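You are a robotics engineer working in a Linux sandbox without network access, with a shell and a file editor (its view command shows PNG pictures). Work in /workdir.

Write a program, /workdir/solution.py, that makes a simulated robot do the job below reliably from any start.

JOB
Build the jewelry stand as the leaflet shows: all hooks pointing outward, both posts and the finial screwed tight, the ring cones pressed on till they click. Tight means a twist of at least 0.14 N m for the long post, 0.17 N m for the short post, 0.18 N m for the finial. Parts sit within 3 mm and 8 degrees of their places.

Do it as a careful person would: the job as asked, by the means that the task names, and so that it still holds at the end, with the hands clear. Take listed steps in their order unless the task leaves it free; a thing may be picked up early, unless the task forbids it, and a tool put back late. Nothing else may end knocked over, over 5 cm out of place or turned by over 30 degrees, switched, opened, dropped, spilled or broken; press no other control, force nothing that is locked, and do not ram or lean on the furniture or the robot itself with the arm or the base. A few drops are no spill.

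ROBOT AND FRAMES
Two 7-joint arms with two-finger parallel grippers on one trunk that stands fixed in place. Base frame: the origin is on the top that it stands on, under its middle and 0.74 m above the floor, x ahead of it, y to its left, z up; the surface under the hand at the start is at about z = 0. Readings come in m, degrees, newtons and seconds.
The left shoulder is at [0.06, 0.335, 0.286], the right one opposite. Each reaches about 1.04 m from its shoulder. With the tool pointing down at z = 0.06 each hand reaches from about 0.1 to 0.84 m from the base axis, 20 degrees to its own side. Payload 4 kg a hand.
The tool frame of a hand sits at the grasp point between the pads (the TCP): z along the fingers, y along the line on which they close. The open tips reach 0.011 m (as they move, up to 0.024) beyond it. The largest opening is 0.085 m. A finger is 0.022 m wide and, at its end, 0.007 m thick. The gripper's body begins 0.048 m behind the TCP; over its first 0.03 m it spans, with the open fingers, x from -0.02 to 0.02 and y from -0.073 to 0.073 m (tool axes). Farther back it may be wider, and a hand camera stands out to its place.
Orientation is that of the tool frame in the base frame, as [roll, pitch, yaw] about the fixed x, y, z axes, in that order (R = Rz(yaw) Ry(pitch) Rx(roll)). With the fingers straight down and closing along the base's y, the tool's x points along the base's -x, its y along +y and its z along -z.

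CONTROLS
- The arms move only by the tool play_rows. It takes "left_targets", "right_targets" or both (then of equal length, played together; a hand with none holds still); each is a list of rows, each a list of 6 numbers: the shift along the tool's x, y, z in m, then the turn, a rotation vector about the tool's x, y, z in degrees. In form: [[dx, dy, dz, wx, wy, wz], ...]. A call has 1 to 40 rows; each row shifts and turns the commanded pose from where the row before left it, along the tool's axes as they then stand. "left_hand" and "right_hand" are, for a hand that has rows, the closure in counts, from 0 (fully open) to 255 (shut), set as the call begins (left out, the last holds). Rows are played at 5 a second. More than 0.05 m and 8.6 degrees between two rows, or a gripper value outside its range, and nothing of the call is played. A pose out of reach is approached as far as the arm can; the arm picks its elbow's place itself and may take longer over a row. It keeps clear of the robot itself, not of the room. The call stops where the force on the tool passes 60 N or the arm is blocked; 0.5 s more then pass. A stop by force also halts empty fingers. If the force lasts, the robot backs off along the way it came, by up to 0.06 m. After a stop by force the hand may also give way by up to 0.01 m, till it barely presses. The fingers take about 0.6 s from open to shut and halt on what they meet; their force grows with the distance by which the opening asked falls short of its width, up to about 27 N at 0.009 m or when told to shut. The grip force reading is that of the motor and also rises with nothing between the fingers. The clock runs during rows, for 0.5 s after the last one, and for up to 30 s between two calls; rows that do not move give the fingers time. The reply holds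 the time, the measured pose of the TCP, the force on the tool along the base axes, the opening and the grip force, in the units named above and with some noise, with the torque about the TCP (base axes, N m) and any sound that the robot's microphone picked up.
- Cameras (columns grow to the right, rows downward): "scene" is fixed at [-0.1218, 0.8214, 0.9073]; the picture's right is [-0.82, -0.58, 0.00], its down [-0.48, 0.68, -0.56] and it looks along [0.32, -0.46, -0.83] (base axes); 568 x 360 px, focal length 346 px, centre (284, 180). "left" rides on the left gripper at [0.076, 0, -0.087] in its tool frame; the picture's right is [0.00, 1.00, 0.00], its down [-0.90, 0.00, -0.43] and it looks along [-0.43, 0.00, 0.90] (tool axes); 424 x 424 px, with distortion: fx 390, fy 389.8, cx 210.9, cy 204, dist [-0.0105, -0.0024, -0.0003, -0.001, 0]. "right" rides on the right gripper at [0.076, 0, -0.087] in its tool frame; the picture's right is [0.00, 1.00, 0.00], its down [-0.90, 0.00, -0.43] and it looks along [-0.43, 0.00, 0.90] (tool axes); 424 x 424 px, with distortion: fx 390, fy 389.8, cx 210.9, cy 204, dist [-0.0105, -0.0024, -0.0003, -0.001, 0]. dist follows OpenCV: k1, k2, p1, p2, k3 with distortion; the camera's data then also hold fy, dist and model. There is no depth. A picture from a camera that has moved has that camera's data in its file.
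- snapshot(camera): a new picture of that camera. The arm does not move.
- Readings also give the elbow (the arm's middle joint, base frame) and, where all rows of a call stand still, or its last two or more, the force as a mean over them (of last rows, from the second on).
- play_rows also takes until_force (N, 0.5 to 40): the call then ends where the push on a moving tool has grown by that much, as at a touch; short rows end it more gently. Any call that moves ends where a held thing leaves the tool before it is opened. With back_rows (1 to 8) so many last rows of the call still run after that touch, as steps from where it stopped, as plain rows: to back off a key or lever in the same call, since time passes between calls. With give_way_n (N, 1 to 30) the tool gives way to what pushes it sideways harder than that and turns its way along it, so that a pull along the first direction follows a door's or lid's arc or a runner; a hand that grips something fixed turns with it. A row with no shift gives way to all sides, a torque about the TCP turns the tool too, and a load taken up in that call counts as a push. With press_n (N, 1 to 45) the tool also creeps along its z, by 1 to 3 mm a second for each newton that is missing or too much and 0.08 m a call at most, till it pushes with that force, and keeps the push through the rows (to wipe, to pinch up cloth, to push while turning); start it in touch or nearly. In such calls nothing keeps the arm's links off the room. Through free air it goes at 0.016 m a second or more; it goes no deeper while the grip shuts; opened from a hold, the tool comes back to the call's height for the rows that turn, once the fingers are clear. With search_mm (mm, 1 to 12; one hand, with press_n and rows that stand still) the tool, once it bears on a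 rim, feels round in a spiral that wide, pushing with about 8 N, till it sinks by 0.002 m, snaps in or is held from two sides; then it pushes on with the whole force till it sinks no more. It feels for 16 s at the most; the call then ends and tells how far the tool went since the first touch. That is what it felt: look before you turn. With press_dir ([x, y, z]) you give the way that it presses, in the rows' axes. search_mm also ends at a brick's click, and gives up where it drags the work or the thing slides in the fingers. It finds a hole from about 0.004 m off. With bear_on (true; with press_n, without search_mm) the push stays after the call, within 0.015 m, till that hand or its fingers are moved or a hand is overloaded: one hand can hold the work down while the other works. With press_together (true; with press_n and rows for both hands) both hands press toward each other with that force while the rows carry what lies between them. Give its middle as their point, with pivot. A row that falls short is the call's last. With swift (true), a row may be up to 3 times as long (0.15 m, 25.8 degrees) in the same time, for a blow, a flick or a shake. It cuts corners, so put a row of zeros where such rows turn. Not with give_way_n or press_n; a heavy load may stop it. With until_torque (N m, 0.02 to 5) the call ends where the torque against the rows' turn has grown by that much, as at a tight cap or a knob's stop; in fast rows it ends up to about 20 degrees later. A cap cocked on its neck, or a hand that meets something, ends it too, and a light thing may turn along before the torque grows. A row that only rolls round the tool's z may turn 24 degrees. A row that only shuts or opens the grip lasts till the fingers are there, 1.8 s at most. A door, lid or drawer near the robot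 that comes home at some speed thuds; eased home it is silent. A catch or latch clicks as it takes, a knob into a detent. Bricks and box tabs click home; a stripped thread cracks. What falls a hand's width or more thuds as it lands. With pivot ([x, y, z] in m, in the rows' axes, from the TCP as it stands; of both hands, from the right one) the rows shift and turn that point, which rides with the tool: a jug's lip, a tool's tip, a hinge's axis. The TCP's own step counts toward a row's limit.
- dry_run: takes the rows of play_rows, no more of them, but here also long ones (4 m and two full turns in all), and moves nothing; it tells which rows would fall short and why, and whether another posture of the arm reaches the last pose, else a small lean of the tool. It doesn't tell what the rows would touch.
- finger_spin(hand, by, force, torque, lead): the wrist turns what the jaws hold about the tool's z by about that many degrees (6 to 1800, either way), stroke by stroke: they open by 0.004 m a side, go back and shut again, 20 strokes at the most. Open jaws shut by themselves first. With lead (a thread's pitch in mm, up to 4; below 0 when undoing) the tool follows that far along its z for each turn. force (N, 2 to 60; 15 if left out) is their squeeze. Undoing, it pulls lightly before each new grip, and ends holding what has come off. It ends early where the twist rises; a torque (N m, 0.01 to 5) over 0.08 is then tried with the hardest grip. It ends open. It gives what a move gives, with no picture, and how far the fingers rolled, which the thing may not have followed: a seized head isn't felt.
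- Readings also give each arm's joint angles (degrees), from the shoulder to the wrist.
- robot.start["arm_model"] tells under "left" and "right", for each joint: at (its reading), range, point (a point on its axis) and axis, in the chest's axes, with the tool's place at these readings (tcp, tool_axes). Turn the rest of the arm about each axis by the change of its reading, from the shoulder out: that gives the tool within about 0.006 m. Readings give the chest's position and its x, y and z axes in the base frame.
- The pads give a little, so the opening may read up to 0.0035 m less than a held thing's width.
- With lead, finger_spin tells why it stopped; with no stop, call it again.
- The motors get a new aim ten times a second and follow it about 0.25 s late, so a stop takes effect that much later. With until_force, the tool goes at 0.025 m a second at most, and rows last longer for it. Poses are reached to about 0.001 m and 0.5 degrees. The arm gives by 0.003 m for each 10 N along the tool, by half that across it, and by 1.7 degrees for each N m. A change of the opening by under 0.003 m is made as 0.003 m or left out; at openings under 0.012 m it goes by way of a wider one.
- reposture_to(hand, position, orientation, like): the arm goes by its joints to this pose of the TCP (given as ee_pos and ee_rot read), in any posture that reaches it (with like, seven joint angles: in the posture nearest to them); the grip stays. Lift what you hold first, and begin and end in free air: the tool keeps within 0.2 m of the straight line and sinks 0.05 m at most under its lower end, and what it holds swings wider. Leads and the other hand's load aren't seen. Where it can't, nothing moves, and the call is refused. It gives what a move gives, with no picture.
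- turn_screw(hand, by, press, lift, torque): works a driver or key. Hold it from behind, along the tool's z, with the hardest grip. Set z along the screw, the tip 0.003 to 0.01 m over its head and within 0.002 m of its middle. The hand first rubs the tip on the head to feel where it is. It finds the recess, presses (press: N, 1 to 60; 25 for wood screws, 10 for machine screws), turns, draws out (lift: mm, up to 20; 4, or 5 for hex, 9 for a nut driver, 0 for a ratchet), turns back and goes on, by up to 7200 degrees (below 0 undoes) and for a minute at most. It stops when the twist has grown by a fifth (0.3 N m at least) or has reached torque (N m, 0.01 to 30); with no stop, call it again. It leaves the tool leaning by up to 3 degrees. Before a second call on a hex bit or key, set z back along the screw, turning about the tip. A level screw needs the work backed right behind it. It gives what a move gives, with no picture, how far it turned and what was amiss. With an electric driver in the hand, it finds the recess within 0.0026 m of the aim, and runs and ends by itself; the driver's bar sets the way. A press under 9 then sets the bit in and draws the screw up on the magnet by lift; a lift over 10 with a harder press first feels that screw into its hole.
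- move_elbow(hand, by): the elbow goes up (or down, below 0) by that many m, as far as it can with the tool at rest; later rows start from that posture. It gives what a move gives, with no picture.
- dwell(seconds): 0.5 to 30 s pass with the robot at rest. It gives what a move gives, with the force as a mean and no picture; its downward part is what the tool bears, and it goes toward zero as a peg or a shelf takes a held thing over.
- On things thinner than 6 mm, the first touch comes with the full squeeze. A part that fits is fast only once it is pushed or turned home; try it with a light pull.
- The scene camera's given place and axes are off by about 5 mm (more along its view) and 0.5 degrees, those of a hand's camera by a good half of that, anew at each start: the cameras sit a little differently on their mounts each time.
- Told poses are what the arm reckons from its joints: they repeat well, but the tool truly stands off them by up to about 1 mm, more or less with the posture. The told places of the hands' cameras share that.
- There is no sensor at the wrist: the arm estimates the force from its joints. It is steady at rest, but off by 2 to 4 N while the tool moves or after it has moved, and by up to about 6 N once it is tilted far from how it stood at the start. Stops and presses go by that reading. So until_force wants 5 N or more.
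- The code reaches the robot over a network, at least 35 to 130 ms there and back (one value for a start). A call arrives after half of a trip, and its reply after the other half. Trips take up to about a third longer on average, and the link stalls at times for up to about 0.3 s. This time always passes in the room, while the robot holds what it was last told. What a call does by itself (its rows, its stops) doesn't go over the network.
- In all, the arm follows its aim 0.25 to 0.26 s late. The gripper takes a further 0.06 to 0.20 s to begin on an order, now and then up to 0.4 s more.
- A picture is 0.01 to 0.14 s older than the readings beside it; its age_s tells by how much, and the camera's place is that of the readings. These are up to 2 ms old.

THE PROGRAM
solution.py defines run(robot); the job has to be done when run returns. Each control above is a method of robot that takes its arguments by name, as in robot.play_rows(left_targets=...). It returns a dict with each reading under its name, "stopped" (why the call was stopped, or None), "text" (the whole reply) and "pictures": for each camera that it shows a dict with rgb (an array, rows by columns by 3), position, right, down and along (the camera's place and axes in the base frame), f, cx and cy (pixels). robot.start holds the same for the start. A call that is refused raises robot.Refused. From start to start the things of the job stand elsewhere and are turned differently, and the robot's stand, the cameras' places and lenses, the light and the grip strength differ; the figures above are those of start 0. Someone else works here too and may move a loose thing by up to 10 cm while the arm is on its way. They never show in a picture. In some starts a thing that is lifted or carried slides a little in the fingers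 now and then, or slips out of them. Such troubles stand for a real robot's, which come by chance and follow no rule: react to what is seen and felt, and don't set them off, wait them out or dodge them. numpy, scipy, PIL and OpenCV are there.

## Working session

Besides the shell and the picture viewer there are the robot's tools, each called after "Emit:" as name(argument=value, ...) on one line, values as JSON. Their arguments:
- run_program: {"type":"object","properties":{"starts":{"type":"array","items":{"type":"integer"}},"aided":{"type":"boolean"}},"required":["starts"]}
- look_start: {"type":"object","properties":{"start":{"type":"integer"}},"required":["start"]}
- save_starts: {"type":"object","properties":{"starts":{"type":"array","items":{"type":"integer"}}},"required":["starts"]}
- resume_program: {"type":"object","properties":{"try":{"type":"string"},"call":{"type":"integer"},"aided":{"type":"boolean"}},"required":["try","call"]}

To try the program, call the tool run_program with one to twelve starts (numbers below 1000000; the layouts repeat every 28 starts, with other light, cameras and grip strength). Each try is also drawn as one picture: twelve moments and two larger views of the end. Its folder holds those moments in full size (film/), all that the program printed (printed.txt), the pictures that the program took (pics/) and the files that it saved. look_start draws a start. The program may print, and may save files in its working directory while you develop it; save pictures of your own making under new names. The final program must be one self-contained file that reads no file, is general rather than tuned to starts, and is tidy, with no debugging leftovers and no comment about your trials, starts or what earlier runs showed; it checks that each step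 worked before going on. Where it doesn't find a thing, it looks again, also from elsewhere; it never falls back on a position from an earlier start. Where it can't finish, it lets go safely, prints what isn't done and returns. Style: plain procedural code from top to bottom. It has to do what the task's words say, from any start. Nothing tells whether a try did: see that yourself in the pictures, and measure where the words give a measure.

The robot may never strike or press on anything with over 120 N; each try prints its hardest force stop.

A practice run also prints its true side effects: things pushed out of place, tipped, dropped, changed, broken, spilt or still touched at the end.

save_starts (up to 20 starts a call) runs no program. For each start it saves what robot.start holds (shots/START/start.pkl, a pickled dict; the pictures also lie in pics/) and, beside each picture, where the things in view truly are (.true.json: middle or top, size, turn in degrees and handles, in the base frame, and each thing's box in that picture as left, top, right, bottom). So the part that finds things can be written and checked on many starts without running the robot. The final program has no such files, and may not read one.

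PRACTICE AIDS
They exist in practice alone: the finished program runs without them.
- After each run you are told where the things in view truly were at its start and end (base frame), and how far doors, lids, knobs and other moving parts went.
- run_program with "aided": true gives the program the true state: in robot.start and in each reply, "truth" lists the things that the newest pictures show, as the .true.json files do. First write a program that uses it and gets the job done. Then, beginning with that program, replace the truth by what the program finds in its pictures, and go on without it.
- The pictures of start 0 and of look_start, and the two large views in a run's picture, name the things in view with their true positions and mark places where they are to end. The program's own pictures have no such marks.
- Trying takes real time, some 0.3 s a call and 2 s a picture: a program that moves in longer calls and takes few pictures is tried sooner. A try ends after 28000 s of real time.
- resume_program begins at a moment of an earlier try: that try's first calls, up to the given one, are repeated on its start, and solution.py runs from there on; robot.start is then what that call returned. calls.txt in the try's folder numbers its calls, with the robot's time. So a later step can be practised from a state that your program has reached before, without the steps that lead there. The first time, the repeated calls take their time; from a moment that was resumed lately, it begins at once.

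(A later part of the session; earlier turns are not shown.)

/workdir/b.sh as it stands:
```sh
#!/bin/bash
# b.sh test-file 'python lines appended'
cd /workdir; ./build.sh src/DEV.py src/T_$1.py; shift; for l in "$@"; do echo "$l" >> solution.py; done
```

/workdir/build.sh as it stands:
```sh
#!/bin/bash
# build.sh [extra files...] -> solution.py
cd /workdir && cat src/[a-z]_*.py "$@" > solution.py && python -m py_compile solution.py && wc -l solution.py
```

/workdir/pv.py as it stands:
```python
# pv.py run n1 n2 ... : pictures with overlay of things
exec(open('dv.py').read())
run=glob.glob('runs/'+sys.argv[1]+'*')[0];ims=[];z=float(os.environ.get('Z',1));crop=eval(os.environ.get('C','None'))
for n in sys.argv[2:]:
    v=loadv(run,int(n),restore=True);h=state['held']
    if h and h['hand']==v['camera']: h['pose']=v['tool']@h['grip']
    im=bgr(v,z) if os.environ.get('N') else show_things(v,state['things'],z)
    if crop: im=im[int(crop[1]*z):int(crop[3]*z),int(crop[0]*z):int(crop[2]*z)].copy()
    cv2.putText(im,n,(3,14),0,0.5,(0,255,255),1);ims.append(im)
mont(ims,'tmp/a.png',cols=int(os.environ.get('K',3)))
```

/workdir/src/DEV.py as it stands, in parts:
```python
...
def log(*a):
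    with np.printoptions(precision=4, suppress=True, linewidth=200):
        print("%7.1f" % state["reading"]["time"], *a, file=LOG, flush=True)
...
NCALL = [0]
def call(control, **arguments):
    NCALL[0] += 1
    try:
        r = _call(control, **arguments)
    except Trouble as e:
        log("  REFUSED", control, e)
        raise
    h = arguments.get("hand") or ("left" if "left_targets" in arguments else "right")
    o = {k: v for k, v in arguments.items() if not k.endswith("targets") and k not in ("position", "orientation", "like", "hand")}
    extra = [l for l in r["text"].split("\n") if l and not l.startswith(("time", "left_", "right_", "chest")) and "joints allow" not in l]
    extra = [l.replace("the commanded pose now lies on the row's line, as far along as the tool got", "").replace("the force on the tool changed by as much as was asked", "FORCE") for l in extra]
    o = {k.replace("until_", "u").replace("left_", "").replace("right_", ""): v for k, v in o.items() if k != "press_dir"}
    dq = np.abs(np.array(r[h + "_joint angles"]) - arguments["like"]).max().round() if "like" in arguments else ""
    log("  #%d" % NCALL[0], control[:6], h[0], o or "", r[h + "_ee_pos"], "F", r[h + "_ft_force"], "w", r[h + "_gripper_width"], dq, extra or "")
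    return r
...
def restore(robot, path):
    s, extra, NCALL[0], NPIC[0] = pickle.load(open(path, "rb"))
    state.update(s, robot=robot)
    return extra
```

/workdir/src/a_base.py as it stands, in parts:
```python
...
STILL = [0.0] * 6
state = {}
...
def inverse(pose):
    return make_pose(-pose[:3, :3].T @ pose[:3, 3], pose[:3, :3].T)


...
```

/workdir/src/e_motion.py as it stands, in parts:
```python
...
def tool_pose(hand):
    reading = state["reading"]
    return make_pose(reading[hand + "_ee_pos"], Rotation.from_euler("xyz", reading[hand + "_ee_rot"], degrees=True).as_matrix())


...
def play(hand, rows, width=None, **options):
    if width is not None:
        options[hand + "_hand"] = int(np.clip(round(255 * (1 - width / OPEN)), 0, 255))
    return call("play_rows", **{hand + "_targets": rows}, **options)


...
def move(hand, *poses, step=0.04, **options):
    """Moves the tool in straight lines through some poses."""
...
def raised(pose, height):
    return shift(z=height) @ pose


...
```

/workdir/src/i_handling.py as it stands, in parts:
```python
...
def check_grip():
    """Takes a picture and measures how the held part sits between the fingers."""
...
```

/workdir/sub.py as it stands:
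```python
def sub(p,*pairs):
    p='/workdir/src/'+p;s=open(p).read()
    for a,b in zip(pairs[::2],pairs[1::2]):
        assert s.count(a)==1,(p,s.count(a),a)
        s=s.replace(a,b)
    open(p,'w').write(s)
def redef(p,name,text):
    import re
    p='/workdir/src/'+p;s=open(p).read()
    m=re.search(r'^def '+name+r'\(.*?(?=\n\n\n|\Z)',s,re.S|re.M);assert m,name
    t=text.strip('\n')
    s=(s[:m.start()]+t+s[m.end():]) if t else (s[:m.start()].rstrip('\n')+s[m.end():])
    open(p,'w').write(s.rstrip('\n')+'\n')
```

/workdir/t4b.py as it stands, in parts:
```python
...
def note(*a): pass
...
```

Emit:
resume_program(try="009_start0", call=74)

```text
start 0: the program ran to its end; ended at 498 s after 155 calls; force stops 0; side effects: none; picture: runs/010_start0/film.png
truly, at the start (base frame, m): marble slab middle [0.29, 0.25, 0.016], turned -90.0 degrees; earring dish middle [0.132, 0.675, 0.013], turned -169.0 degrees; two-sided mirror middle [0.369, 0.499, 0.041], turned -87.0 degrees; six-way hub middle [0.46, 0.276, 0.013], turned -48.0 degrees; long hook middle [0.39, -0.033, 0.007], turned -126.0 degrees; long hook middle [0.508, 0.093, 0.007], turned 133.0 degrees; long hook middle [0.411, -0.163, 0.007], turned 1.0 degrees; four-way hub middle [0.47, 0.625, 0.013], turned 163.0 degrees; short hook middle [0.338, 0.62, 0.007], turned 101.0 degrees; short hook middle [0.231, 0.755, 0.007], turned 95.0 degrees; short hook middle [0.244, 0.452, 0.007], turned -80.0 degrees; short hook middle [0.591, 0.5, 0.007], turned -21.0 degrees; ring cone middle [0.243, 0.037, 0.008], turned -134.0 degrees; ring cone middle [0.163, 0.281, 0.008], turned 9.0 degrees; ring cone middle [0.115, -0.003, 0.008], turned -116.0 degrees; long post middle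 [0.472, 0.167, 0.054], turned -111.0 degrees
truly, at the end (base frame, m): marble slab middle [0.29, 0.25, 0.016], turned -90.0 degrees; earring dish middle [0.262, 0.358, 0.031], turned 142.0 degrees; two-sided mirror middle [0.335, 0.35, 0.059], turned -90.0 degrees; six-way hub middle [0.29, 0.25, 0.101], turned -31.0 degrees; long hook middle [0.232, 0.218, 0.107], turned -151.0 degrees; long hook middle [0.065, 0.239, 0.007], turned 159.0 degrees; long hook middle [0.411, -0.163, 0.007], turned 1.0 degrees; long hook middle [0.234, 0.283, 0.108], turned 150.0 degrees; four-way hub middle [0.47, 0.625, 0.013], turned 163.0 degrees; short hook middle [0.338, 0.62, 0.007], turned 101.0 degrees; short hook middle [0.231, 0.755, 0.007], turned 95.0 degrees; short hook middle [0.244, 0.452, 0.007], turned -80.0 degrees; short hook middle [0.591, 0.5, 0.007], turned -21.0 degrees; ring cone middle [0.243, 0.037, 0.008], turned -134.0 degrees; ring cone middle [0.163, 0.281, 0.008], turned 9.0 degrees; ring cone middle [0.25, 0.16, 0.048], turned 98.0 degrees
497.6 407.44168186187744
```

```bash
cd /workdir && cut -c1-520 runs/010_start0/log.txt | grep -v "picture\|CHECKP"
```

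```text
  131.3 PLAN cone [('r', [4], 30, 630, [0.1, 0.02]), ('r', [4], 0, 2, [0.46, -0.28]), ('r', [1], 0, 2, [0.46, -0.28]), ('r', [1], 0, 85, [0.25, 0.16])]
  135.6   #75 repost l  [0.199, 0.572, 0.5926] F [-0.4, -1.4, -0.3] w 0.085 0.0 
  140.3   #76 repost r  [0.5772, -0.2999, 0.2528] F [-0.4, 0.4, -0.8] w 0.085 2.0 
  143.1   #77 repost r  [0.4516, -0.0548, 0.1419] F [-2.3, -1.7, -1.0] w 0.085 1.0 
  145.8   #78 repost r  [0.1213, 0.0035, 0.16] F [0.0, -1.6, -0.4] w 0.085 3.0 
  147.4   #79 repost r  [0.1227, 0.0031, 0.0795] F [-1.8, -2.7, 0.3] w 0.085 3.0 
  147.4 take cone 0.9935 0.8857 0.0019 0.3205 [0.1042 0.0212 0.0149]
  149.5   #81 play_r r {'hand': 100} [0.123, 0.0024, 0.0504] F [0.5, -1.1, -1.1] w 0.0518  
  151.8   #82 play_r r {'uforce': 12} [0.123, 0.002, 0.0204] F [-0.1, -1.1, 0.2] w 0.0518  
  153.5   #83 play_r r {'hand': 255} [0.1235, 0.0023, 0.0207] F [-1.0, -1.3, -0.3] w 0.023  
  153.5 gripped 0.023 0.024 [ 0.0004  0.0002 -0.0001] [0.0005 0.3288]
  155.1   #84 play_r r  [0.123, 0.0013, 0.0803] F [-0.5, -2.0, -0.7] w 0.023  
  155.1   loosely 0.1825 [-0.     -0.0001  0.0002] [-0.038  -3.4135  0.0337]
  155.1 grip 0.1418 0.5975 [ 0.0001 -0.      0.0001] [-0.0011 -0.0234  0.0011]
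  158.1   #86 repost r  [0.1239, 0.0006, 0.2392] F [-0.4, -3.0, -1.8] w 0.023 3.0 
  158.1   REFUSED reposture_to reposture_to was refused: it found no way there; nothing moved
  158.1 travel reposture_to was refused: it found no way there; nothing moved
  161.9   #88 repost r  [0.589, -0.0071, 0.242] F [-1.3, -0.8, -0.8] w 0.023 0.0 
  161.9   REFUSED reposture_to reposture_to was refused: it found no way there; nothing moved
  161.9 travel reposture_to was refused: it found no way there; nothing moved
  166.4   #90 repost r  [0.6592, -0.3105, 0.1813] F [-0.2, 0.0, -0.9] w 0.023 1.0 
  170.4   #91 repost r  [0.4704, -0.2799, 0.2453] F [0.2, -1.5, -1.1] w 0.023 1.0 
  172.3   #92 repost r  [0.4706, -0.28, 0.085] F [0.3, -0.7, -0.8] w 0.023 1.0 
  172.3   loosely 0.1957 [-0.     -0.0002 -0.0002] [-0.0595 -3.0301  0.0547]
  172.3 grip 0.1357 0.5932 [ 0. -0.  0.] [-0.0009 -0.0145  0.0009]
  173.8   #94 play_r r  [0.4707, -0.28, 0.0461] F [-0.6, -0.9, -1.3] w 0.023  
  175.4   #95 play_r r {'uforce': 8} [0.4709, -0.2799, 0.0288] F [-0.7, -1.1, -0.3] w 0.023  
  177.1   #96 play_r r {'uforce': 6} [0.4712, -0.2796, 0.0289] F [-0.3, -0.9, -0.5] w 0.023  ['stopped in row 4 (right hand): FORCE; ']
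  178.2   #97 play_r r {'hand': 150} [0.4712, -0.2797, 0.0288] F [-0.3, -0.8, -0.6] w 0.0353  
  180.0   #98 play_r r  [0.471, -0.2796, 0.0886] F [0.0, -1.8, -1.4] w 0.0353  
  180.0 PLAN cone [('r', [1], 0, 2, [0.46, -0.28]), ('r', [1], 0, 85, [0.25, 0.16])]
  183.7   #99 repost r  [0.4599, -0.2799, 0.0863] F [-0.3, -1.1, -0.9] w 0.0353 0.0 
  184.9   #100 play_r r {'hand': 0} [0.4595, -0.2801, 0.0862] F [0.1, -1.2, -1.2] w 0.0853  
  184.9 take cone 0.7946 1.0 0.0027 0.3852 [ 0.4579 -0.2816 -0.0001]
  186.9   #102 play_r r {'hand': 147} [0.4583, -0.281, 0.0559] F [2.0, -0.7, -0.2] w 0.0364  
  189.1   #103 play_r r {'uforce': 12} [0.4584, -0.2822, 0.0264] F [2.3, -0.7, 0.9] w 0.0364  
  190.3   #104 play_r r {'hand': 255} [0.4584, -0.2822, 0.0266] F [2.4, -1.0, 1.2] w 0.0238  
  190.3 gripped 0.0238 0.024 [ 0.0005  0.0006 -0.0005] [0.0009 0.1751]
  191.9   #105 play_r r  [0.4576, -0.2816, 0.0865] F [0.3, -1.5, -1.1] w 0.0238  
  191.9   loosely 0.9262 [ 0.0002 -0.     -0.    ] [-0.1319  0.5667  0.0019]
  191.9 grip 0.9091 0.5902 [ 0.0002 -0.     -0.0001] [-0.0388  0.1494  0.0001]
  195.8   #107 repost r  [0.2497, 0.161, 0.1042] F [1.1, -1.1, -1.1] w 0.0238 2.0 
  195.8   loosely 0.9339 [ 0.0001  0.     -0.0001] [-0.0632 -0.0467 -0.0006]
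  195.8 grip 0.9174 0.5902 [0. 0. 0.] [-0.0124  0.0033 -0.    ]
  195.8 stand 0.9778 0.165 [-0.0002 -0.001  -0.0001] 0.04
  197.5   #109 play_r r  [0.2498, 0.1603, 0.0629] F [0.9, -1.1, -0.2] w 0.0238  
  198.7   #110 play_r r  [0.2499, 0.1603, 0.0551] F [1.0, -1.5, -1.5] w 0.0238  
  198.7 above [0.0001 0.0001 0.0108]
  201.3   #112 play_r r {'uforce': 7} [0.2497, 0.1603, 0.046] F [0.4, -1.6, -0.2] w 0.0238  ['stopped in row 6 (right hand): FORCE; ']
  201.3 down [0.0001 0.0002 0.0017]
  202.6   #114 play_r r {'hand': 148} [0.2497, 0.1603, 0.0459] F [0.5, -1.1, -0.9] w 0.0353  
  204.4   #115 play_r r  [0.2497, 0.1596, 0.1055] F [0.3, -2.2, -0.9] w 0.0353  
  205.6   #116 play_r r {'hand': 0} [0.2501, 0.1596, 0.1057] F [0.0, -1.8, -0.9] w 0.0853  
  205.6 PLAN long post [('r', [0], 0, 3, [0.47, 0.17]), ('r', [0], 0, 1, [0.29, 0.25])]
  207.7   #118 repost r  [0.3617, 0.1808, 0.1772] F [0.0, -1.8, -0.3] w 0.0853 1.0 
  209.2   #119 repost r  [0.4716, 0.1671, 0.1292] F [-0.5, -1.5, 0.1] w 0.0853 0.0 
  209.2 take long post 0.9097 1.0 0.0001 0.0484 [0.4715 0.1673 0.0001]
  212.1   #121 play_r r {'hand': 146} [0.4717, 0.1673, 0.1001] F [-0.3, -0.8, 1.3] w 0.0367  
  214.3   #122 play_r r {'uforce': 12} [0.4718, 0.1673, 0.0694] F [1.3, -0.3, -1.1] w 0.0367  
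  215.4   #123 play_r r {'hand': 255} [0.4718, 0.1674, 0.0696] F [1.3, -0.4, -0.8] w 0.0248  
  215.4 gripped 0.0248 0.0244 [ 0.0003  0.0002 -0.0001] [0.0004 0.3762]
  217.2   #124 play_r r  [0.4712, 0.1675, 0.1294] F [0.9, -2.0, -2.9] w 0.0248  
  217.2   loosely 0.9516 [ 0.0006  0.     -0.0019] [-0.0336 -0.5775 -0.0358]
  217.2 grip 0.9194 0.6436 [-0.0004 -0.     -0.0004] [-0.0046 -0.1411 -0.0032]
  219.0   #126 repost r  [0.2897, 0.2509, 0.1464] F [0.6, -2.6, -2.8] w 0.0248 0.0 
  219.0   loosely 0.7219 [ 0.0003 -0.0002 -0.0005] [ 0.2639 -0.6015  0.0312]
  219.0 grip 0.6791 0.6471 [-0.0002 -0.     -0.0001] [ 0.0087 -0.1749  0.0005]
  219.0 stand 0.8155 0.425 [-0.0005  0.0003 -0.0005] 0.1363
  220.7   #128 play_r r  [0.2905, 0.2512, 0.1104] F [-0.4, -2.1, -0.8] w 0.0248  
  222.1   #129 play_r r  [0.2897, 0.2518, 0.1012] F [0.2, -0.5, -1.1] w 0.0248  
  222.1 above [-0.0004  0.      0.0149]
  223.9   #131 play_r r {'uforce': 7} [0.2897, 0.2515, 0.0984] F [1.2, -1.0, -0.7] w 0.0248  ['stopped in row 5 (right hand): FORCE; ']
  223.9 down [-0.0003 -0.0004  0.0121]
  231.2   #132 play_r r {'press_n': 8, 'search_mm': 4} [0.2895, 0.2495, 0.0927] F [0.3, -3.2, 1.7] w 0.0248  ['the right tool went since the first touch: [-0.0002, -0.001, -0.0001]', 'stopped in row 10 (right hand): it sank and bears again, or is held from two sides; the commanded pose is now the measured one']
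  231.2 searched [ 0.0002 -0.0011  0.0064]
  293.8   #134 finger r {'by': 1800, 'torque': 0.25, 'lead': 1.25} [0.2891, 0.2494, 0.0898] F [-0.4, -0.8, -2.0] w 0.0382  ['fingers rolled: 900.0', 'strokes: 6']
  346.4   #135 finger r {'by': 1800, 'torque': 0.25, 'lead': 1.25} [0.2892, 0.2495, 0.0882] F [0.0, -1.1, -0.4] w 0.0382  ['fingers rolled: 501.0', 'strokes: 5', 'stopped: the twist at the wrist rose to the torque asked for']
  347.2   #136 play_r r {'hand': 145} [0.2893, 0.2494, 0.0882] F [0.0, -1.0, -0.3] w 0.0382  
  349.3   #137 play_r r  [0.289, 0.2492, 0.1487] F [-0.1, -1.2, -1.2] w 0.0382  
  350.5   #138 play_r r {'hand': 0} [0.2886, 0.25, 0.1484] F [0.0, -0.8, -1.2] w 0.0853  
  350.5 PLAN six-way hub [('r', [15], 0, 8, [0.46, 0.28]), ('r', [15], 0, 5, [0.29, 0.25])]
  354.3   #140 repost r  [0.3741, 0.2593, 0.1779] F [0.4, -0.9, -0.6] w 0.0853 2.0 
  358.3   #141 repost r  [0.4566, 0.2721, 0.0949] F [0.1, 0.2, 0.0] w 0.0853 1.0 
  358.3 take six-way hub 0.6979 1.0 0.0008 0.2042 [0.4596 0.276  0.0002]
  360.5   #143 play_r r {'hand': 141} [0.4565, 0.2727, 0.0657] F [-0.5, -0.9, -0.7] w 0.0385  
  362.7   #144 play_r r {'uforce': 12} [0.4561, 0.2728, 0.0347] F [-0.5, -0.2, -0.4] w 0.0385  
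  363.8   #145 play_r r {'hand': 255} [0.4563, 0.2729, 0.035] F [-0.2, -0.2, 0.1] w 0.0259  
  363.8 gripped 0.0259 0.026 [0.     0.0001 0.0004] [0.0004 0.3573]
  365.6   #146 play_r r  [0.4562, 0.2722, 0.0958] F [-0.6, -0.6, -3.8] w 0.0259  
  365.6   loosely 0.9833 [-0.0001 -0.     -0.    ] [ 0.0797 -0.4475 -0.0769]
  365.6 grip 0.9887 0.6588 [-0.0002 -0.     -0.    ] [ 0.0431 -0.2025 -0.0615]
  367.4   #148 repost r  [0.3712, 0.2692, 0.2037] F [1.2, -1.6, -3.7] w 0.0259 2.0 
  368.9   #149 repost r  [0.2877, 0.247, 0.1829] F [1.3, -0.6, -2.2] w 0.0259 1.0 
  368.9   loosely 0.8102 [-0.0002  0.      0.0006] [ 0.2792 -0.9341  0.0311]
  368.9 grip 0.8131 0.6613 [-0.0002 -0.      0.0004] [ 0.0552 -0.3029 -0.0536]
  368.9 stand 0.7594 0.5725 [-0.001  -0.0012 -0.0003] 0.3475
  370.0   #151 play_r r  [0.2879, 0.2451, 0.1723] F [0.9, -1.3, -2.7] w 0.0259  
  371.2   #152 play_r r  [0.2859, 0.2456, 0.1635] F [-0.2, -1.1, -2.0] w 0.0259  
  371.2 above [-0.0006 -0.0001  0.0408]
  374.5   #154 play_r r {'uforce': 7} [0.2863, 0.2459, 0.1459] F [-0.6, -2.2, -1.0] w 0.0259  ['stopped in row 13 (right hand): FORCE; ']
  374.5 down [-0.0005  0.0002  0.0232]
  381.8   #155 play_r r {'press_n': 8, 'search_mm': 4} [0.2872, 0.2448, 0.123] F [-0.1, -1.3, -0.4] w 0.0259  ['the right tool went since the first touch: [0.001, -0.0013, -0.0232]', 'stopped in row 10 (right hand): it sank and bears again, or is held from two sides; the commanded pose is now the measured one']
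  381.8 searched [ 0.0003 -0.0003  0.0003]
  383.2   #157 play_r r {'hand': 142} [0.2873, 0.2451, 0.1231] F [0.1, -1.0, 0.9] w 0.0374  
  385.2   #158 play_r r  [0.2875, 0.2454, 0.1832] F [0.2, 0.4, -0.7] w 0.0374  
  386.4   #159 play_r r {'hand': 0} [0.2874, 0.2455, 0.1828] F [0.2, 0.3, -0.6] w 0.0853  
  386.4 PLAN long hook [('r', [10], 0, 11, [0.11, 0.17]), ('r', [10], 0, 16, [0.36, -0.29]), ('l', [0], 0, 4, [0.36, -0.29]), ('l', [0], 0, 100, [0.29, 0.21])]
  389.0   #161 repost r  [0.1109, 0.1718, 0.0921] F [-0.8, -2.4, -1.5] w 0.0853 1.0 
  389.0 take long hook 0.9182 1.0 0.0013 0.2724 [0.1106 0.1728 0.007 ]
  391.2   #163 play_r r {'hand': 177} [0.1107, 0.1719, 0.0611] F [-0.6, -2.5, 1.3] w 0.0259  
  393.4   #164 play_r r {'uforce': 12} [0.1099, 0.1725, 0.0328] F [-0.4, 0.0, -0.3] w 0.0259  
  394.4   #165 play_r r {'hand': 255} [0.1099, 0.1726, 0.033] F [-0.5, 0.2, -0.2] w 0.014  
  394.4 gripped 0.014 0.014 [-0.0005 -0.0004 -0.0009] [0.0011 0.3348]
  396.1   #166 play_r r  [0.1107, 0.1727, 0.0915] F [-0.1, -0.5, -0.7] w 0.014  
  396.1   loosely 0.7898 [-0.0002 -0.0001 -0.0005] [-0.4437  1.6106  0.1993]
  396.1 grip 0.8034 0.6593 [-0.0003  0.     -0.0002] [-0.0267  0.0298  0.0102]
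  401.1   #168 repost r  [0.3637, -0.2879, 0.0925] F [0.8, -0.7, -0.9] w 0.014 2.0 
  401.1   loosely 0.7697 [ 0.0001  0.     -0.0004] [-0.1457  0.5538 -0.1773]
  401.1 grip 0.7797 0.6604 [-0.0001  0.     -0.0001] [-0.0031  0.021  -0.0226]
  402.5   #170 play_r r  [0.3641, -0.287, 0.0524] F [-0.7, -0.9, 0.0] w 0.014  
  404.2   #171 play_r r {'uforce': 8} [0.3641, -0.2871, 0.0361] F [-0.7, -0.5, 1.0] w 0.014  
  405.8   #172 play_r r {'uforce': 6} [0.3647, -0.2873, 0.0331] F [-0.8, -0.6, 4.5] w 0.014  
  406.9   #173 play_r r {'hand': 177} [0.3651, -0.2874, 0.0322] F [-0.7, -0.6, 2.1] w 0.0259  
  408.9   #174 play_r r  [0.3652, -0.2876, 0.0927] F [-0.4, -0.8, -0.3] w 0.0259  
  408.9 PLAN long hook [('r', [5], 0, 21, [0.36, -0.29]), ('r', [5], 0, 113, [0.26, 0.27])]
  413.8   #175 repost r  [0.3517, -0.2649, 0.0881] F [0.1, -1.7, -0.8] w 0.0259 2.0 
  415.2   #176 play_r r {'hand': 0} [0.3517, -0.265, 0.0882] F [0.0, -1.7, -0.5] w 0.0853  
  415.2 take long hook 0.8162 1.0 0.0025 5.2525 [ 0.3647 -0.2903  0.0068]
  417.2   #178 play_r r {'hand': 177} [0.3538, -0.2677, 0.0571] F [1.5, 0.3, -0.4] w 0.0259  
  419.5   #179 play_r r {'uforce': 12} [0.3532, -0.2657, 0.0276] F [0.8, 1.5, -0.1] w 0.0259  
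  420.7   #180 play_r r {'hand': 255} [0.3533, -0.2657, 0.0276] F [1.3, 1.2, -0.2] w 0.014  
  420.7 gripped 0.014 0.014 [ 0.0009 -0.     -0.0006] [0.0011 0.4666]
  422.6   #181 play_r r  [0.3541, -0.2674, 0.0878] F [0.2, 1.0, -1.3] w 0.014  
  422.6   loosely 0.7229 [-0.0004 -0.     -0.0007] [-0.27    1.5538  0.5627]
  422.6 grip 0.6084 0.6459 [-0.0001 -0.     -0.0001] [-0.0076  0.0436  0.0166]
  426.4   #183 repost r  [0.2448, 0.0402, 0.1899] F [0.5, -0.8, -0.2] w 0.014 3.0 
  430.4   #184 repost r  [0.2449, 0.2531, 0.1874] F [-0.5, -0.5, -1.5] w 0.014 1.0 
  430.4   loosely 0.8402 [-0.0017  0.0001  0.0025] [-0.2512 -0.8797  0.2177]
  430.4 grip 0.6506 0.6484 [0.0001 0.     0.0002] [-0.0433  0.0336  0.0385]
  430.4 stand 0.7615 0.4417 [-0.0005 -0.0015 -0.0005] 0.3676
  432.1   #186 play_r r  [0.2443, 0.2507, 0.1518] F [-0.5, -0.9, -0.6] w 0.014  
  433.5   #187 play_r r  [0.2447, 0.2507, 0.1416] F [-1.1, 0.4, -0.8] w 0.014  
  433.5 above [ 0.0001 -0.0001  0.014 ]
  435.9   #189 play_r r {'uforce': 7} [0.245, 0.2521, 0.1295] F [-2.6, -0.3, 4.0] w 0.014  
  435.9 down [0.0006 0.0012 0.002 ]
  437.5   #191 play_r r {'hand': 177} [0.2449, 0.2519, 0.1291] F [-1.7, 0.2, -0.2] w 0.0259  
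  439.5   #192 play_r r  [0.2453, 0.2513, 0.1865] F [-1.3, -2.0, -1.0] w 0.0259  
  441.0   #193 play_r r {'hand': 0} [0.2454, 0.2512, 0.1864] F [-1.4, -2.1, -0.9] w 0.0853  
  441.0 PLAN long hook [('r', [17], 0, 31, [0.09, 0.22]), ('r', [17], 0, 3, [0.26, -0.29]), ('l', [0], 0, 11, [0.26, -0.29]), ('l', [0], 0, 100, [0.29, 0.21])]
  441.0 TROUBLE the right arm finds no clear way
  441.0 PLAN long hook [('r', [10], 0, 98, [0.09, 0.22]), ('r', [10], 0, 18, [0.51, -0.06]), ('l', [0], 0, 8, [0.51, -0.06]), ('l', [0], 0, 100, [0.29, 0.21])]
  441.0 TROUBLE the right arm finds no clear way
  441.0 PLAN long hook [('r', [16], 0, 45, [0.09, 0.22]), ('r', [16], 0, 51, [0.51, -0.06]), ('l', [0], 0, 8, [0.51, -0.06]), ('l', [0], 0, 100, [0.29, 0.21])]
  441.0 TROUBLE the right arm finds no clear way
  441.0 PLAN long hook [('r', [7], 0, 1, [0.52, 0.07]), ('r', [7], 0, 27, [0.5, -0.07]), ('l', [0], 0, 13, [0.5, -0.07]), ('l', [0], 0, 100, [0.29, 0.21])]
  445.5   #195 repost r  [0.3562, 0.2602, 0.1772] F [-0.1, -1.3, -0.9] w 0.0853 1.0 
  448.1   #196 repost r  [0.5278, 0.076, 0.0933] F [0.8, -1.0, -1.3] w 0.0853 0.0 
  448.1 take long hook 0.8889 1.0 0.0001 0.0744 [0.5201 0.0699 0.0071]
  450.4   #198 play_r r {'hand': 177} [0.5267, 0.0772, 0.0643] F [-0.3, -3.0, -2.3] w 0.0259  
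  452.6   #199 play_r r {'uforce': 12} [0.5273, 0.0763, 0.0331] F [0.6, -1.7, -1.0] w 0.0259  
  453.9   #200 play_r r {'hand': 255} [0.5274, 0.0764, 0.0335] F [0.6, -1.5, -0.7] w 0.014  
  453.9 gripped 0.014 0.014 [0.0001 0.0003 0.0002] [0.0004 0.1183]
  455.7   #201 play_r r  [0.5259, 0.0761, 0.0937] F [-0.3, -1.5, -2.0] w 0.014  
  455.7   loosely 0.8549 [-0.0004 -0.     -0.0004] [-0.0726  1.3328  0.2977]
  455.7 grip 0.8402 0.6621 [-0.0001 -0.0001 -0.0002] [0.0147 0.0124 0.0135]
  461.1   #203 repost r  [0.4999, -0.059, 0.0933] F [1.6, -1.7, -1.8] w 0.014 2.0 
  461.1   loosely 0.8351 [-0.0002  0.     -0.0004] [-0.129   1.0912  0.2897]
  461.1 grip 0.8135 0.661 [-0.0001 -0.     -0.0001] [-0.0046  0.0078  0.0165]
  462.7   #205 play_r r  [0.499, -0.0599, 0.0532] F [-1.1, -2.7, -1.0] w 0.014  
  464.3   #206 play_r r {'uforce': 8} [0.4998, -0.0588, 0.0353] F [-0.4, -0.7, -0.2] w 0.014  
  465.6   #207 play_r r {'uforce': 6} [0.4994, -0.0584, 0.0336] F [-0.6, 0.0, 0.9] w 0.014  
  466.6   #208 play_r r {'hand': 177} [0.5, -0.0593, 0.0334] F [-0.7, -0.1, 0.5] w 0.0259  
  468.6   #209 play_r r  [0.4999, -0.0599, 0.0935] F [0.8, -1.0, -1.1] w 0.0259  
  468.6 PLAN long hook [('r', [1], 0, 28, [0.5, -0.07]), ('r', [1], 0, 164, [0.26, 0.23])]
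  471.8   #210 repost r  [0.49, -0.0431, 0.0856] F [0.4, -0.8, -0.1] w 0.0259 0.0 
  473.2   #211 play_r r {'hand': 0} [0.4901, -0.0434, 0.0855] F [0.4, -0.7, 0.0] w 0.0853  
  473.2 take long hook 0.905 1.0 0.0004 0.4431 [ 0.5047 -0.0677  0.0073]
  475.2   #213 play_r r {'hand': 177} [0.4901, -0.043, 0.0559] F [0.9, -1.2, -0.1] w 0.0259  
  477.4   #214 play_r r {'uforce': 12} [0.4923, -0.0429, 0.0262] F [0.4, 0.2, 0.6] w 0.0259  
  478.4   #215 play_r r {'hand': 255} [0.4924, -0.0428, 0.0263] F [0.5, 0.1, 0.9] w 0.014  
  478.4 gripped 0.014 0.014 [-0.0006  0.0015  0.0003] [0.0017 0.5053]
  480.1   #216 play_r r  [0.4902, -0.043, 0.0869] F [0.3, 0.2, -1.6] w 0.014  
  480.1   loosely 0.8072 [-0.0005  0.0001 -0.    ] [-0.0908  2.1768  0.1449]
  480.1 grip 0.8095 0.6614 [-0.0001 -0.     -0.    ] [-0.0145  0.065   0.0275]
  483.9   #218 repost r  [0.2948, 0.0543, 0.1267] F [1.7, -2.7, -2.6] w 0.014 1.0 
  487.3   #219 repost r  [0.2653, 0.2138, 0.1889] F [-1.4, -3.2, -3.7] w 0.014 4.0 
  487.3   loosely 0.7964 [-0.0003  0.0001 -0.0003] [-0.131   1.6604  0.2476]
  487.3 grip 0.7545 0.6627 [-0.0002  0.     -0.0001] [-0.0184  0.0403  0.0268]
  487.3 stand 0.5931 0.4811 [ 0.0001 -0.0008 -0.0006] 0.6858
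  489.1   #221 play_r r  [0.2646, 0.2143, 0.1508] F [-0.6, -0.7, -2.9] w 0.014  
  490.4   #222 play_r r  [0.2658, 0.2129, 0.1425] F [-0.1, -0.3, -1.3] w 0.014  
  490.4 above [ 0.0005 -0.0006  0.0146]
  492.9   #224 play_r r {'uforce': 7} [0.2649, 0.2134, 0.1283] F [-0.8, -1.4, 0.7] w 0.014  
  492.9 down [-0.0004 -0.0001  0.0004]
  494.1   #226 play_r r {'hand': 177} [0.2651, 0.2137, 0.1276] F [-0.6, -1.4, -1.3] w 0.0259  
  496.1   #227 play_r r  [0.265, 0.2134, 0.1875] F [-0.6, -2.1, -1.0] w 0.0259  
  497.6   #228 play_r r {'hand': 0} [0.2652, 0.2134, 0.1875] F [-0.5, -2.1, -0.9] w 0.0853  
```

View /workdir/runs/010_start0/film.png

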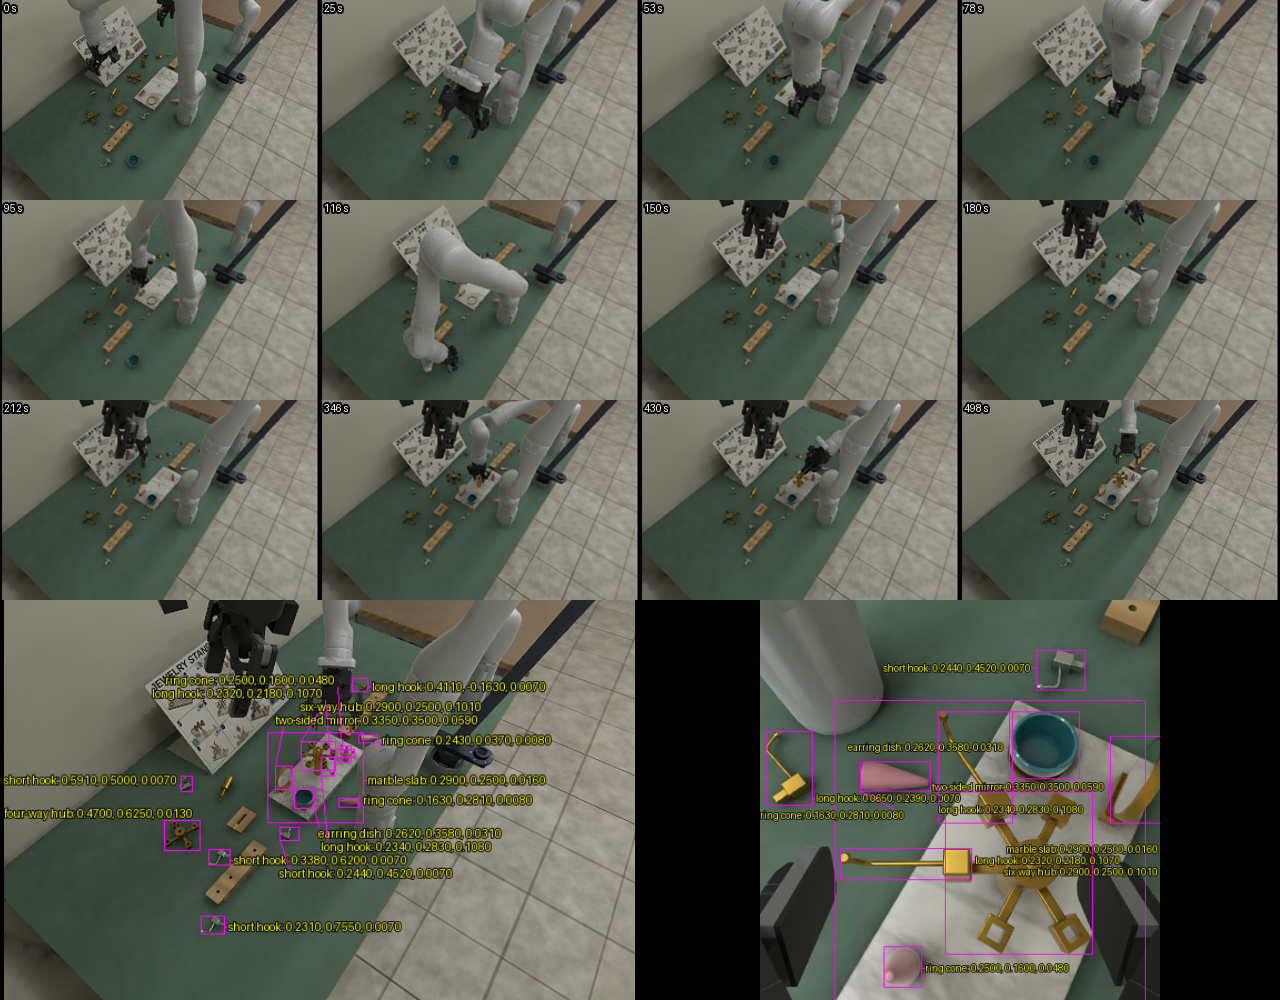

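```bash
cd /workdir && grep picture runs/010_start0/log.txt | awk '{printf "%s:%s ", $2,$4}'; python pv.py 010 29 30 32 34 40 42 47 49 55 56 57 58; K=4 python pv.py 010 29 30 32 34 40 42 47 49 55 56 57 58
```

```text
#80:29 #85:30 #93:31 #101:32 #106:33 #108:34 #111:35 #113:36 #117:37 #120:38 #125:39 #127:40 #130:41 #133:42 #139:43 #142:44 #147:45 #150:46 #153:47 #156:48 #160:49 #162:50 #167:51 #169:52 #177:53 #182:54 #185:55 #188:56 #190:57 #194:58 #197:59 #202:60 #204:61 #212:62 #217:63 #220:64 #223:65 #225:66 #229:67 
```

View /workdir/tmp/a.png

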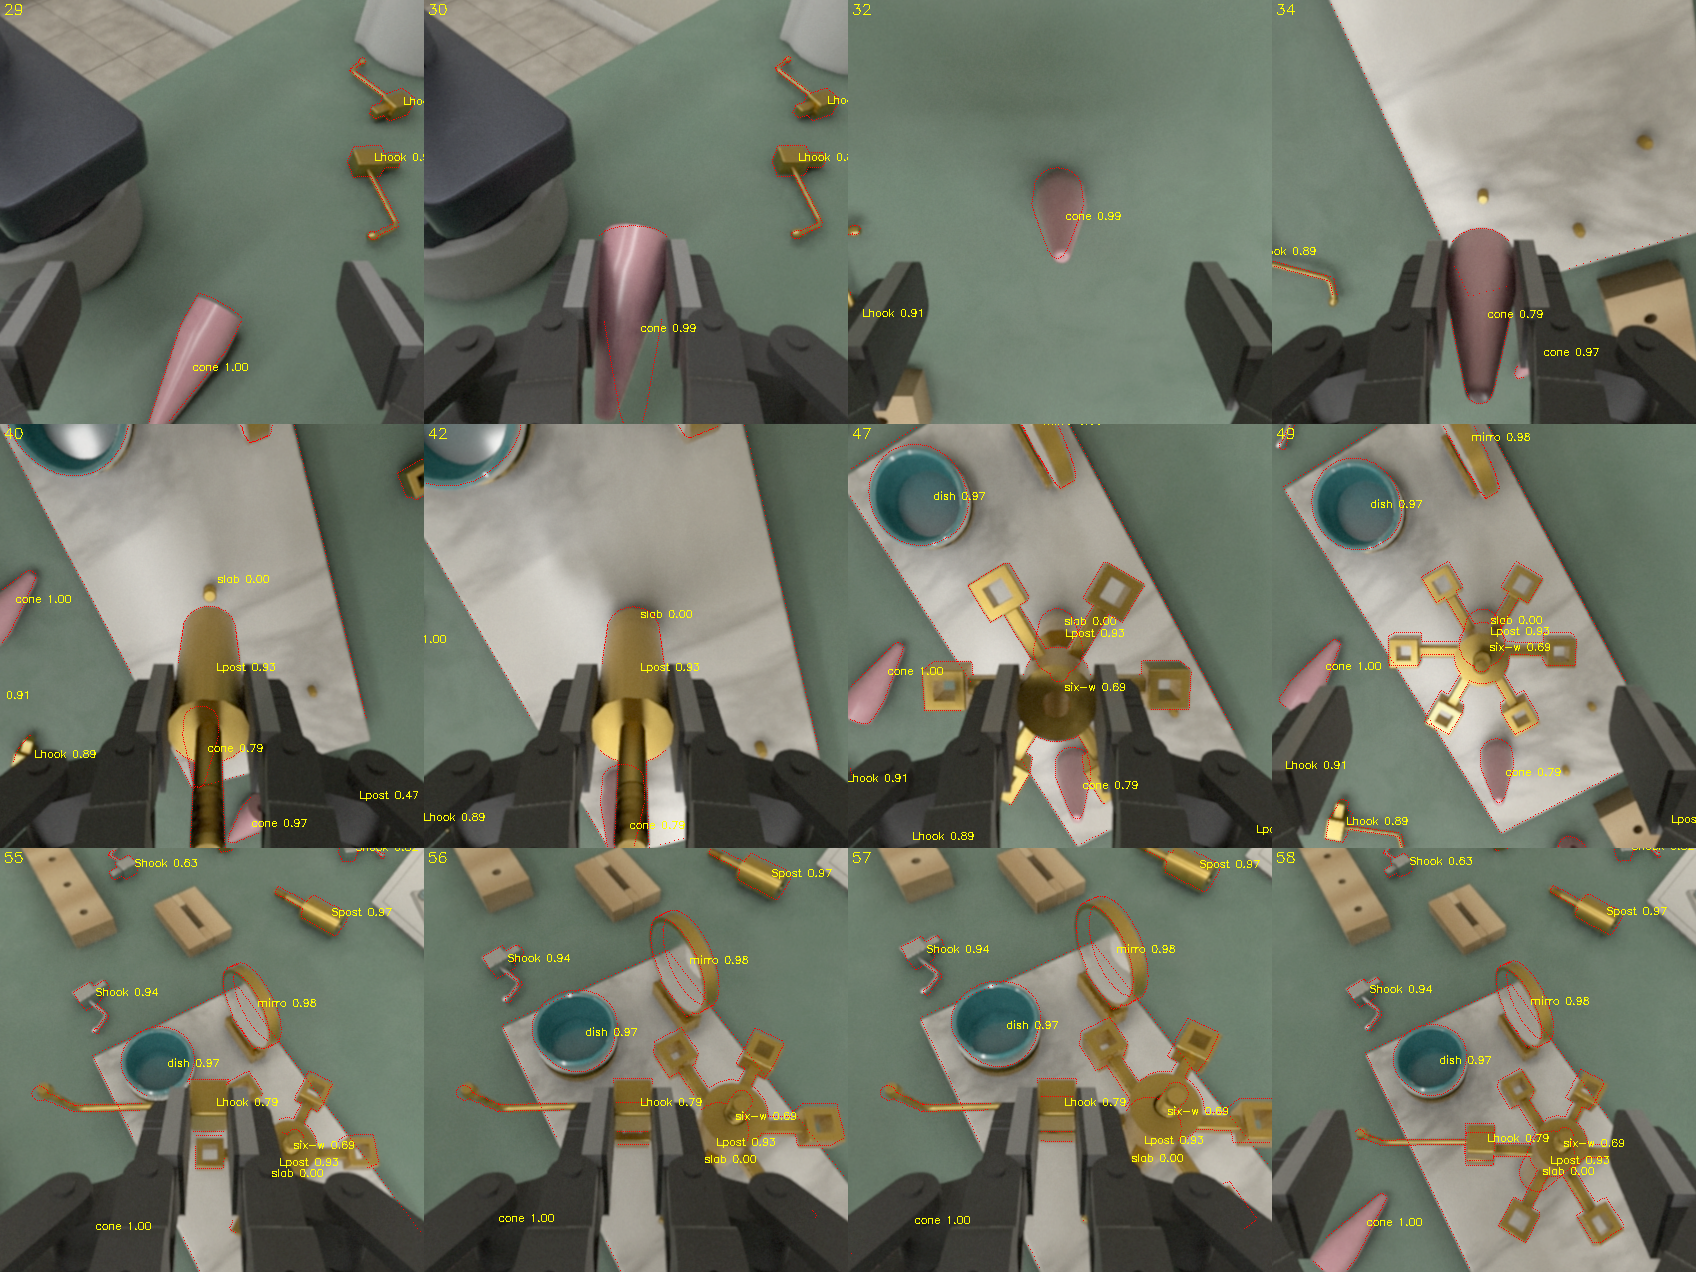

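```bash
cd /workdir && Z=2.2 C="(0,170,300,350)" K=3 python pv.py 010 53 54 55 57 58 62 63 64 65 66 67 51
```

```text
(no output)
```

View /workdir/tmp/a.png

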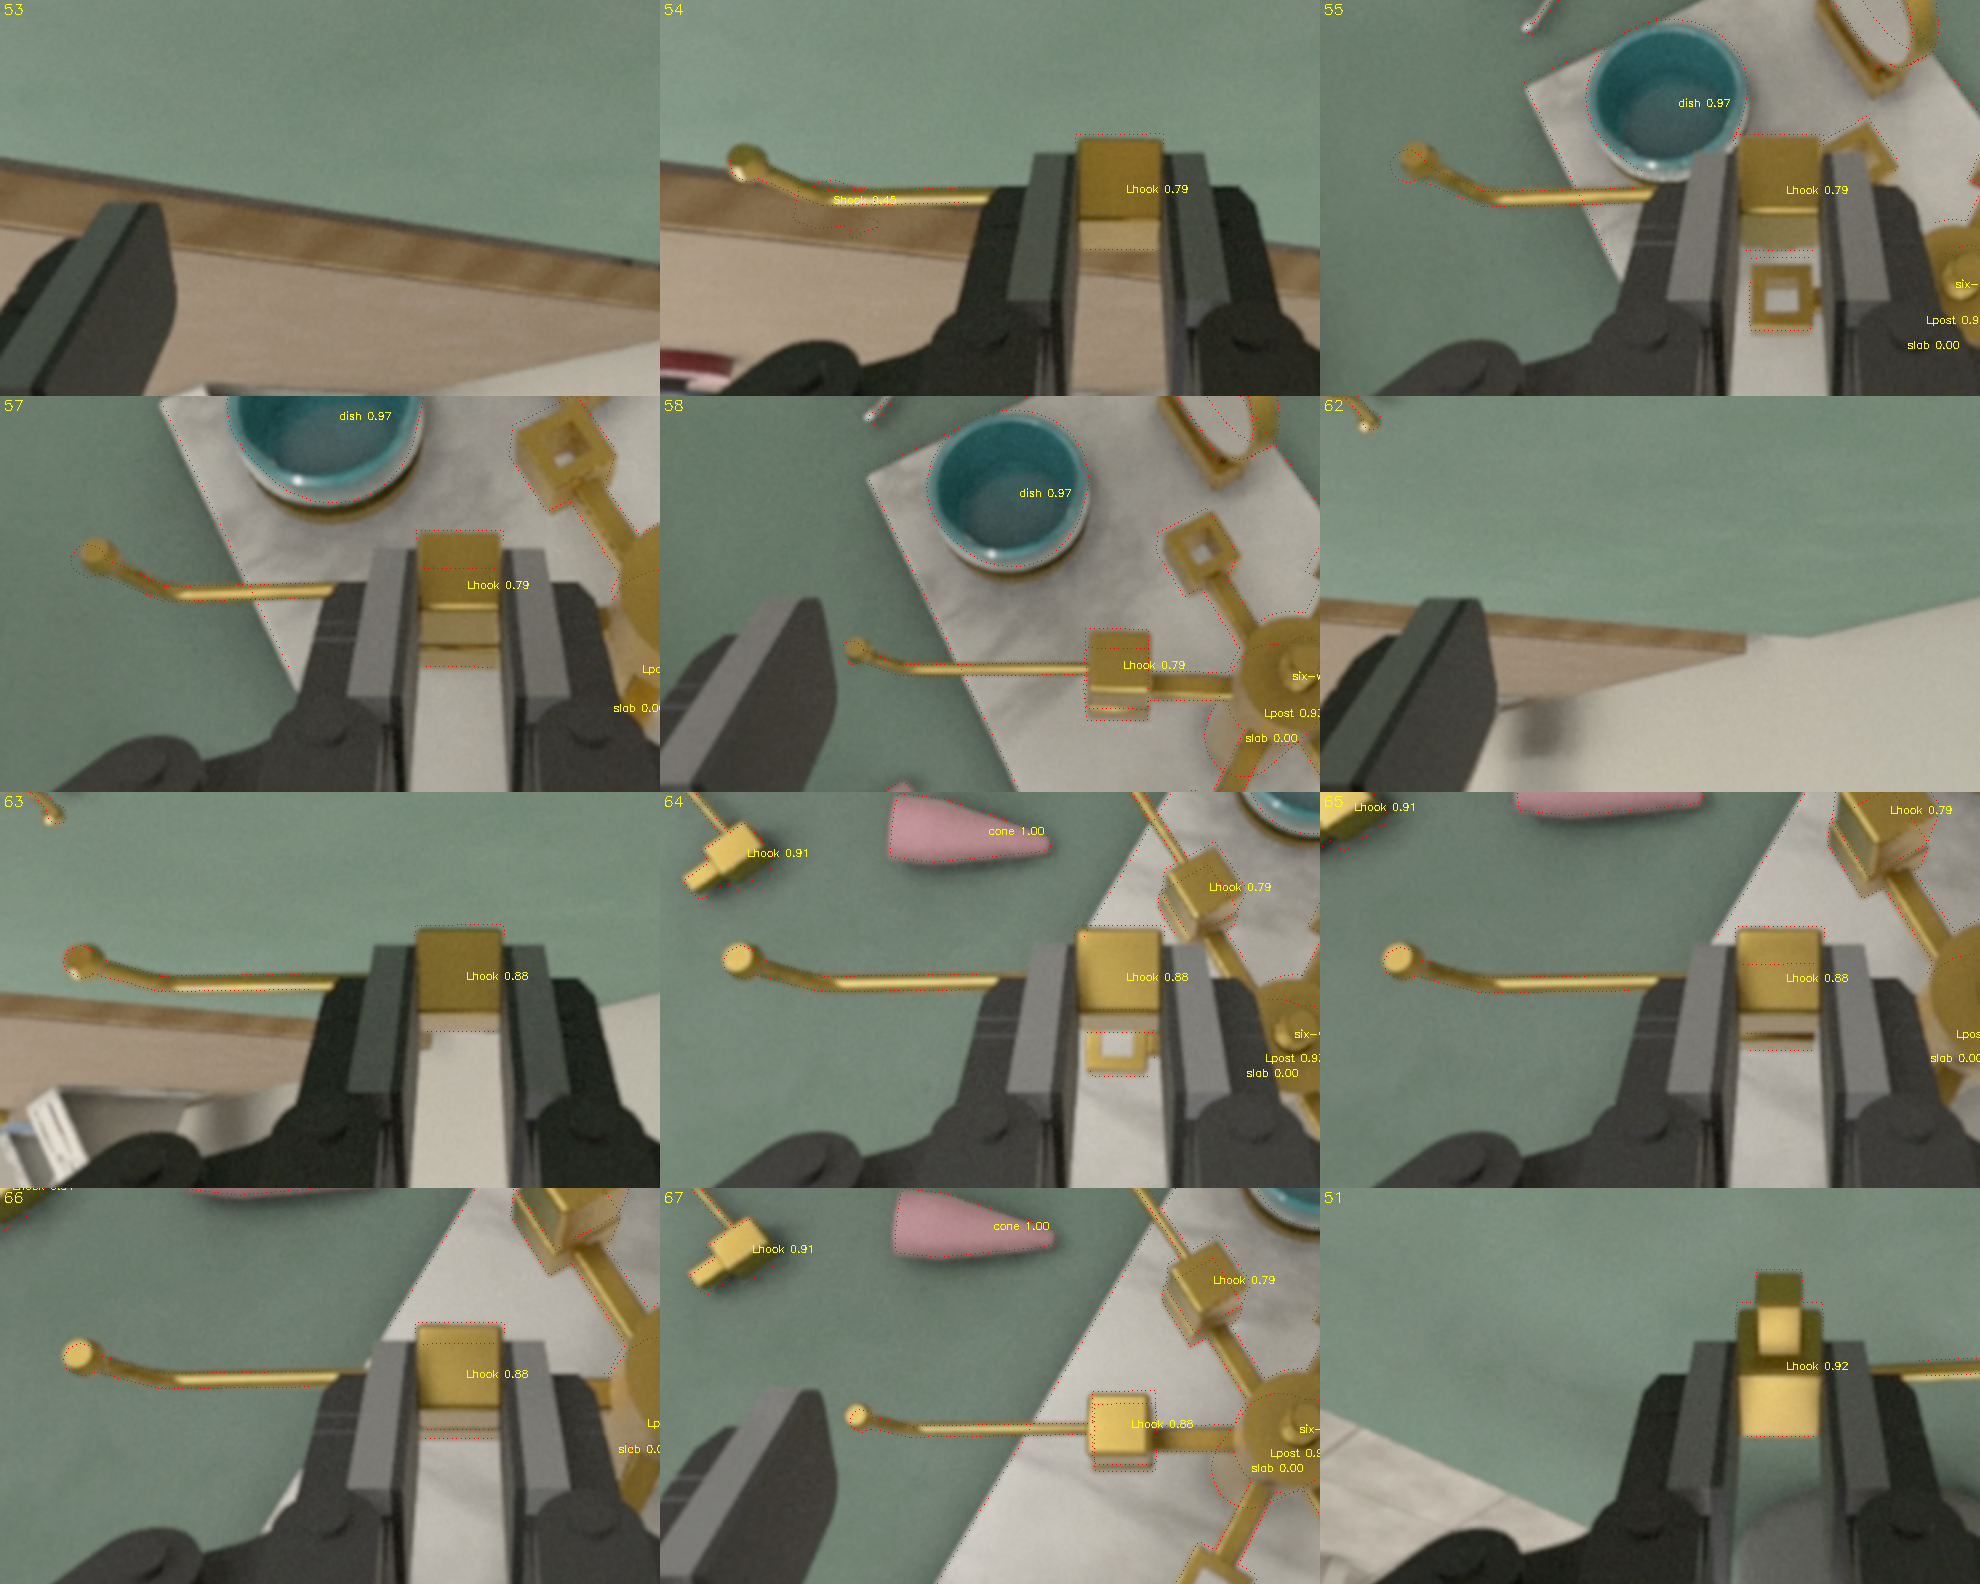

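```bash
cd /workdir && head -3 runs/010_start0/calls.txt; sed -n '72,78p' runs/010_start0/calls.txt; tail -2 runs/010_start0/calls.txt; ls runs/010_start0/c0*; cat > src/T_b.py <<'EOF'
def run(robot):
    try:
        seat = restore(robot, "/workdir/runs/010_start0/c0110.pkl")["seat"]
        held = state["held"]; hand = held["hand"]
        tool = seat @ inverse(held["grip"])
        move(hand, raised(tool, 0.002), step=0.002, until_force=7)
        for f in (5, 10, 15, 20, 25, 30, 35, 40, 45):
            play(hand, [STILL] * 6, press_n=f)
            note("h", (tool_pose(hand) @ held["grip"])[:3, 3] - seat[:3, 3])
        print(state["reading"]["text"], {k: v for k, v in state["reading"].items() if k not in ("pictures", "text")}.keys())
        check_grip()
        for i in range(3):
            play(hand, [[0, 0, -0.001, 0, 0, 0], STILL, STILL, STILL])
        check_grip()
    except Exception:
        log(traceback.format_exc())
EOF
./b.sh b
```

```text
1 3.5 s reposture_to
2 11.9 s reposture_to
3 12.0 s snapshot
72 130.3 s play_rows
73 131.3 s play_rows
74 131.5 s snapshot
75 135.6 s reposture_to
76 140.3 s reposture_to
77 143.1 s reposture_to
78 145.8 s reposture_to
226 497.6 s play_rows
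227 497.7 s snapshot
runs/010_start0/c0074.pkl
runs/010_start0/c0085.pkl
runs/010_start0/c0098.pkl
runs/010_start0/c0106.pkl
runs/010_start0/c0110.pkl
runs/010_start0/c0117.pkl
runs/010_start0/c0125.pkl
runs/010_start0/c0129.pkl
runs/010_start0/c0133.pkl
runs/010_start0/c0139.pkl
runs/010_start0/c0147.pkl
runs/010_start0/c0152.pkl
runs/010_start0/c0160.pkl
runs/010_start0/c0167.pkl
runs/010_start0/c0174.pkl
runs/010_start0/c0182.pkl
runs/010_start0/c0187.pkl
runs/010_start0/c0194.pkl
runs/010_start0/c0202.pkl
runs/010_start0/c0209.pkl
runs/010_start0/c0217.pkl
runs/010_start0/c0222.pkl
runs/010_start0/c0229.pkl
1386 solution.py
```

```bash
cd /workdir && python - <<'EOF'
from sub import *
sub('DEV.py','''        log("  REFUSED", control, e)''','''        NCALL[0] -= 1
        log("  REFUSED", control, arguments.get("position"), arguments.get("like"), e)''')
EOF
./b.sh b
```

```text
1387 solution.py
```

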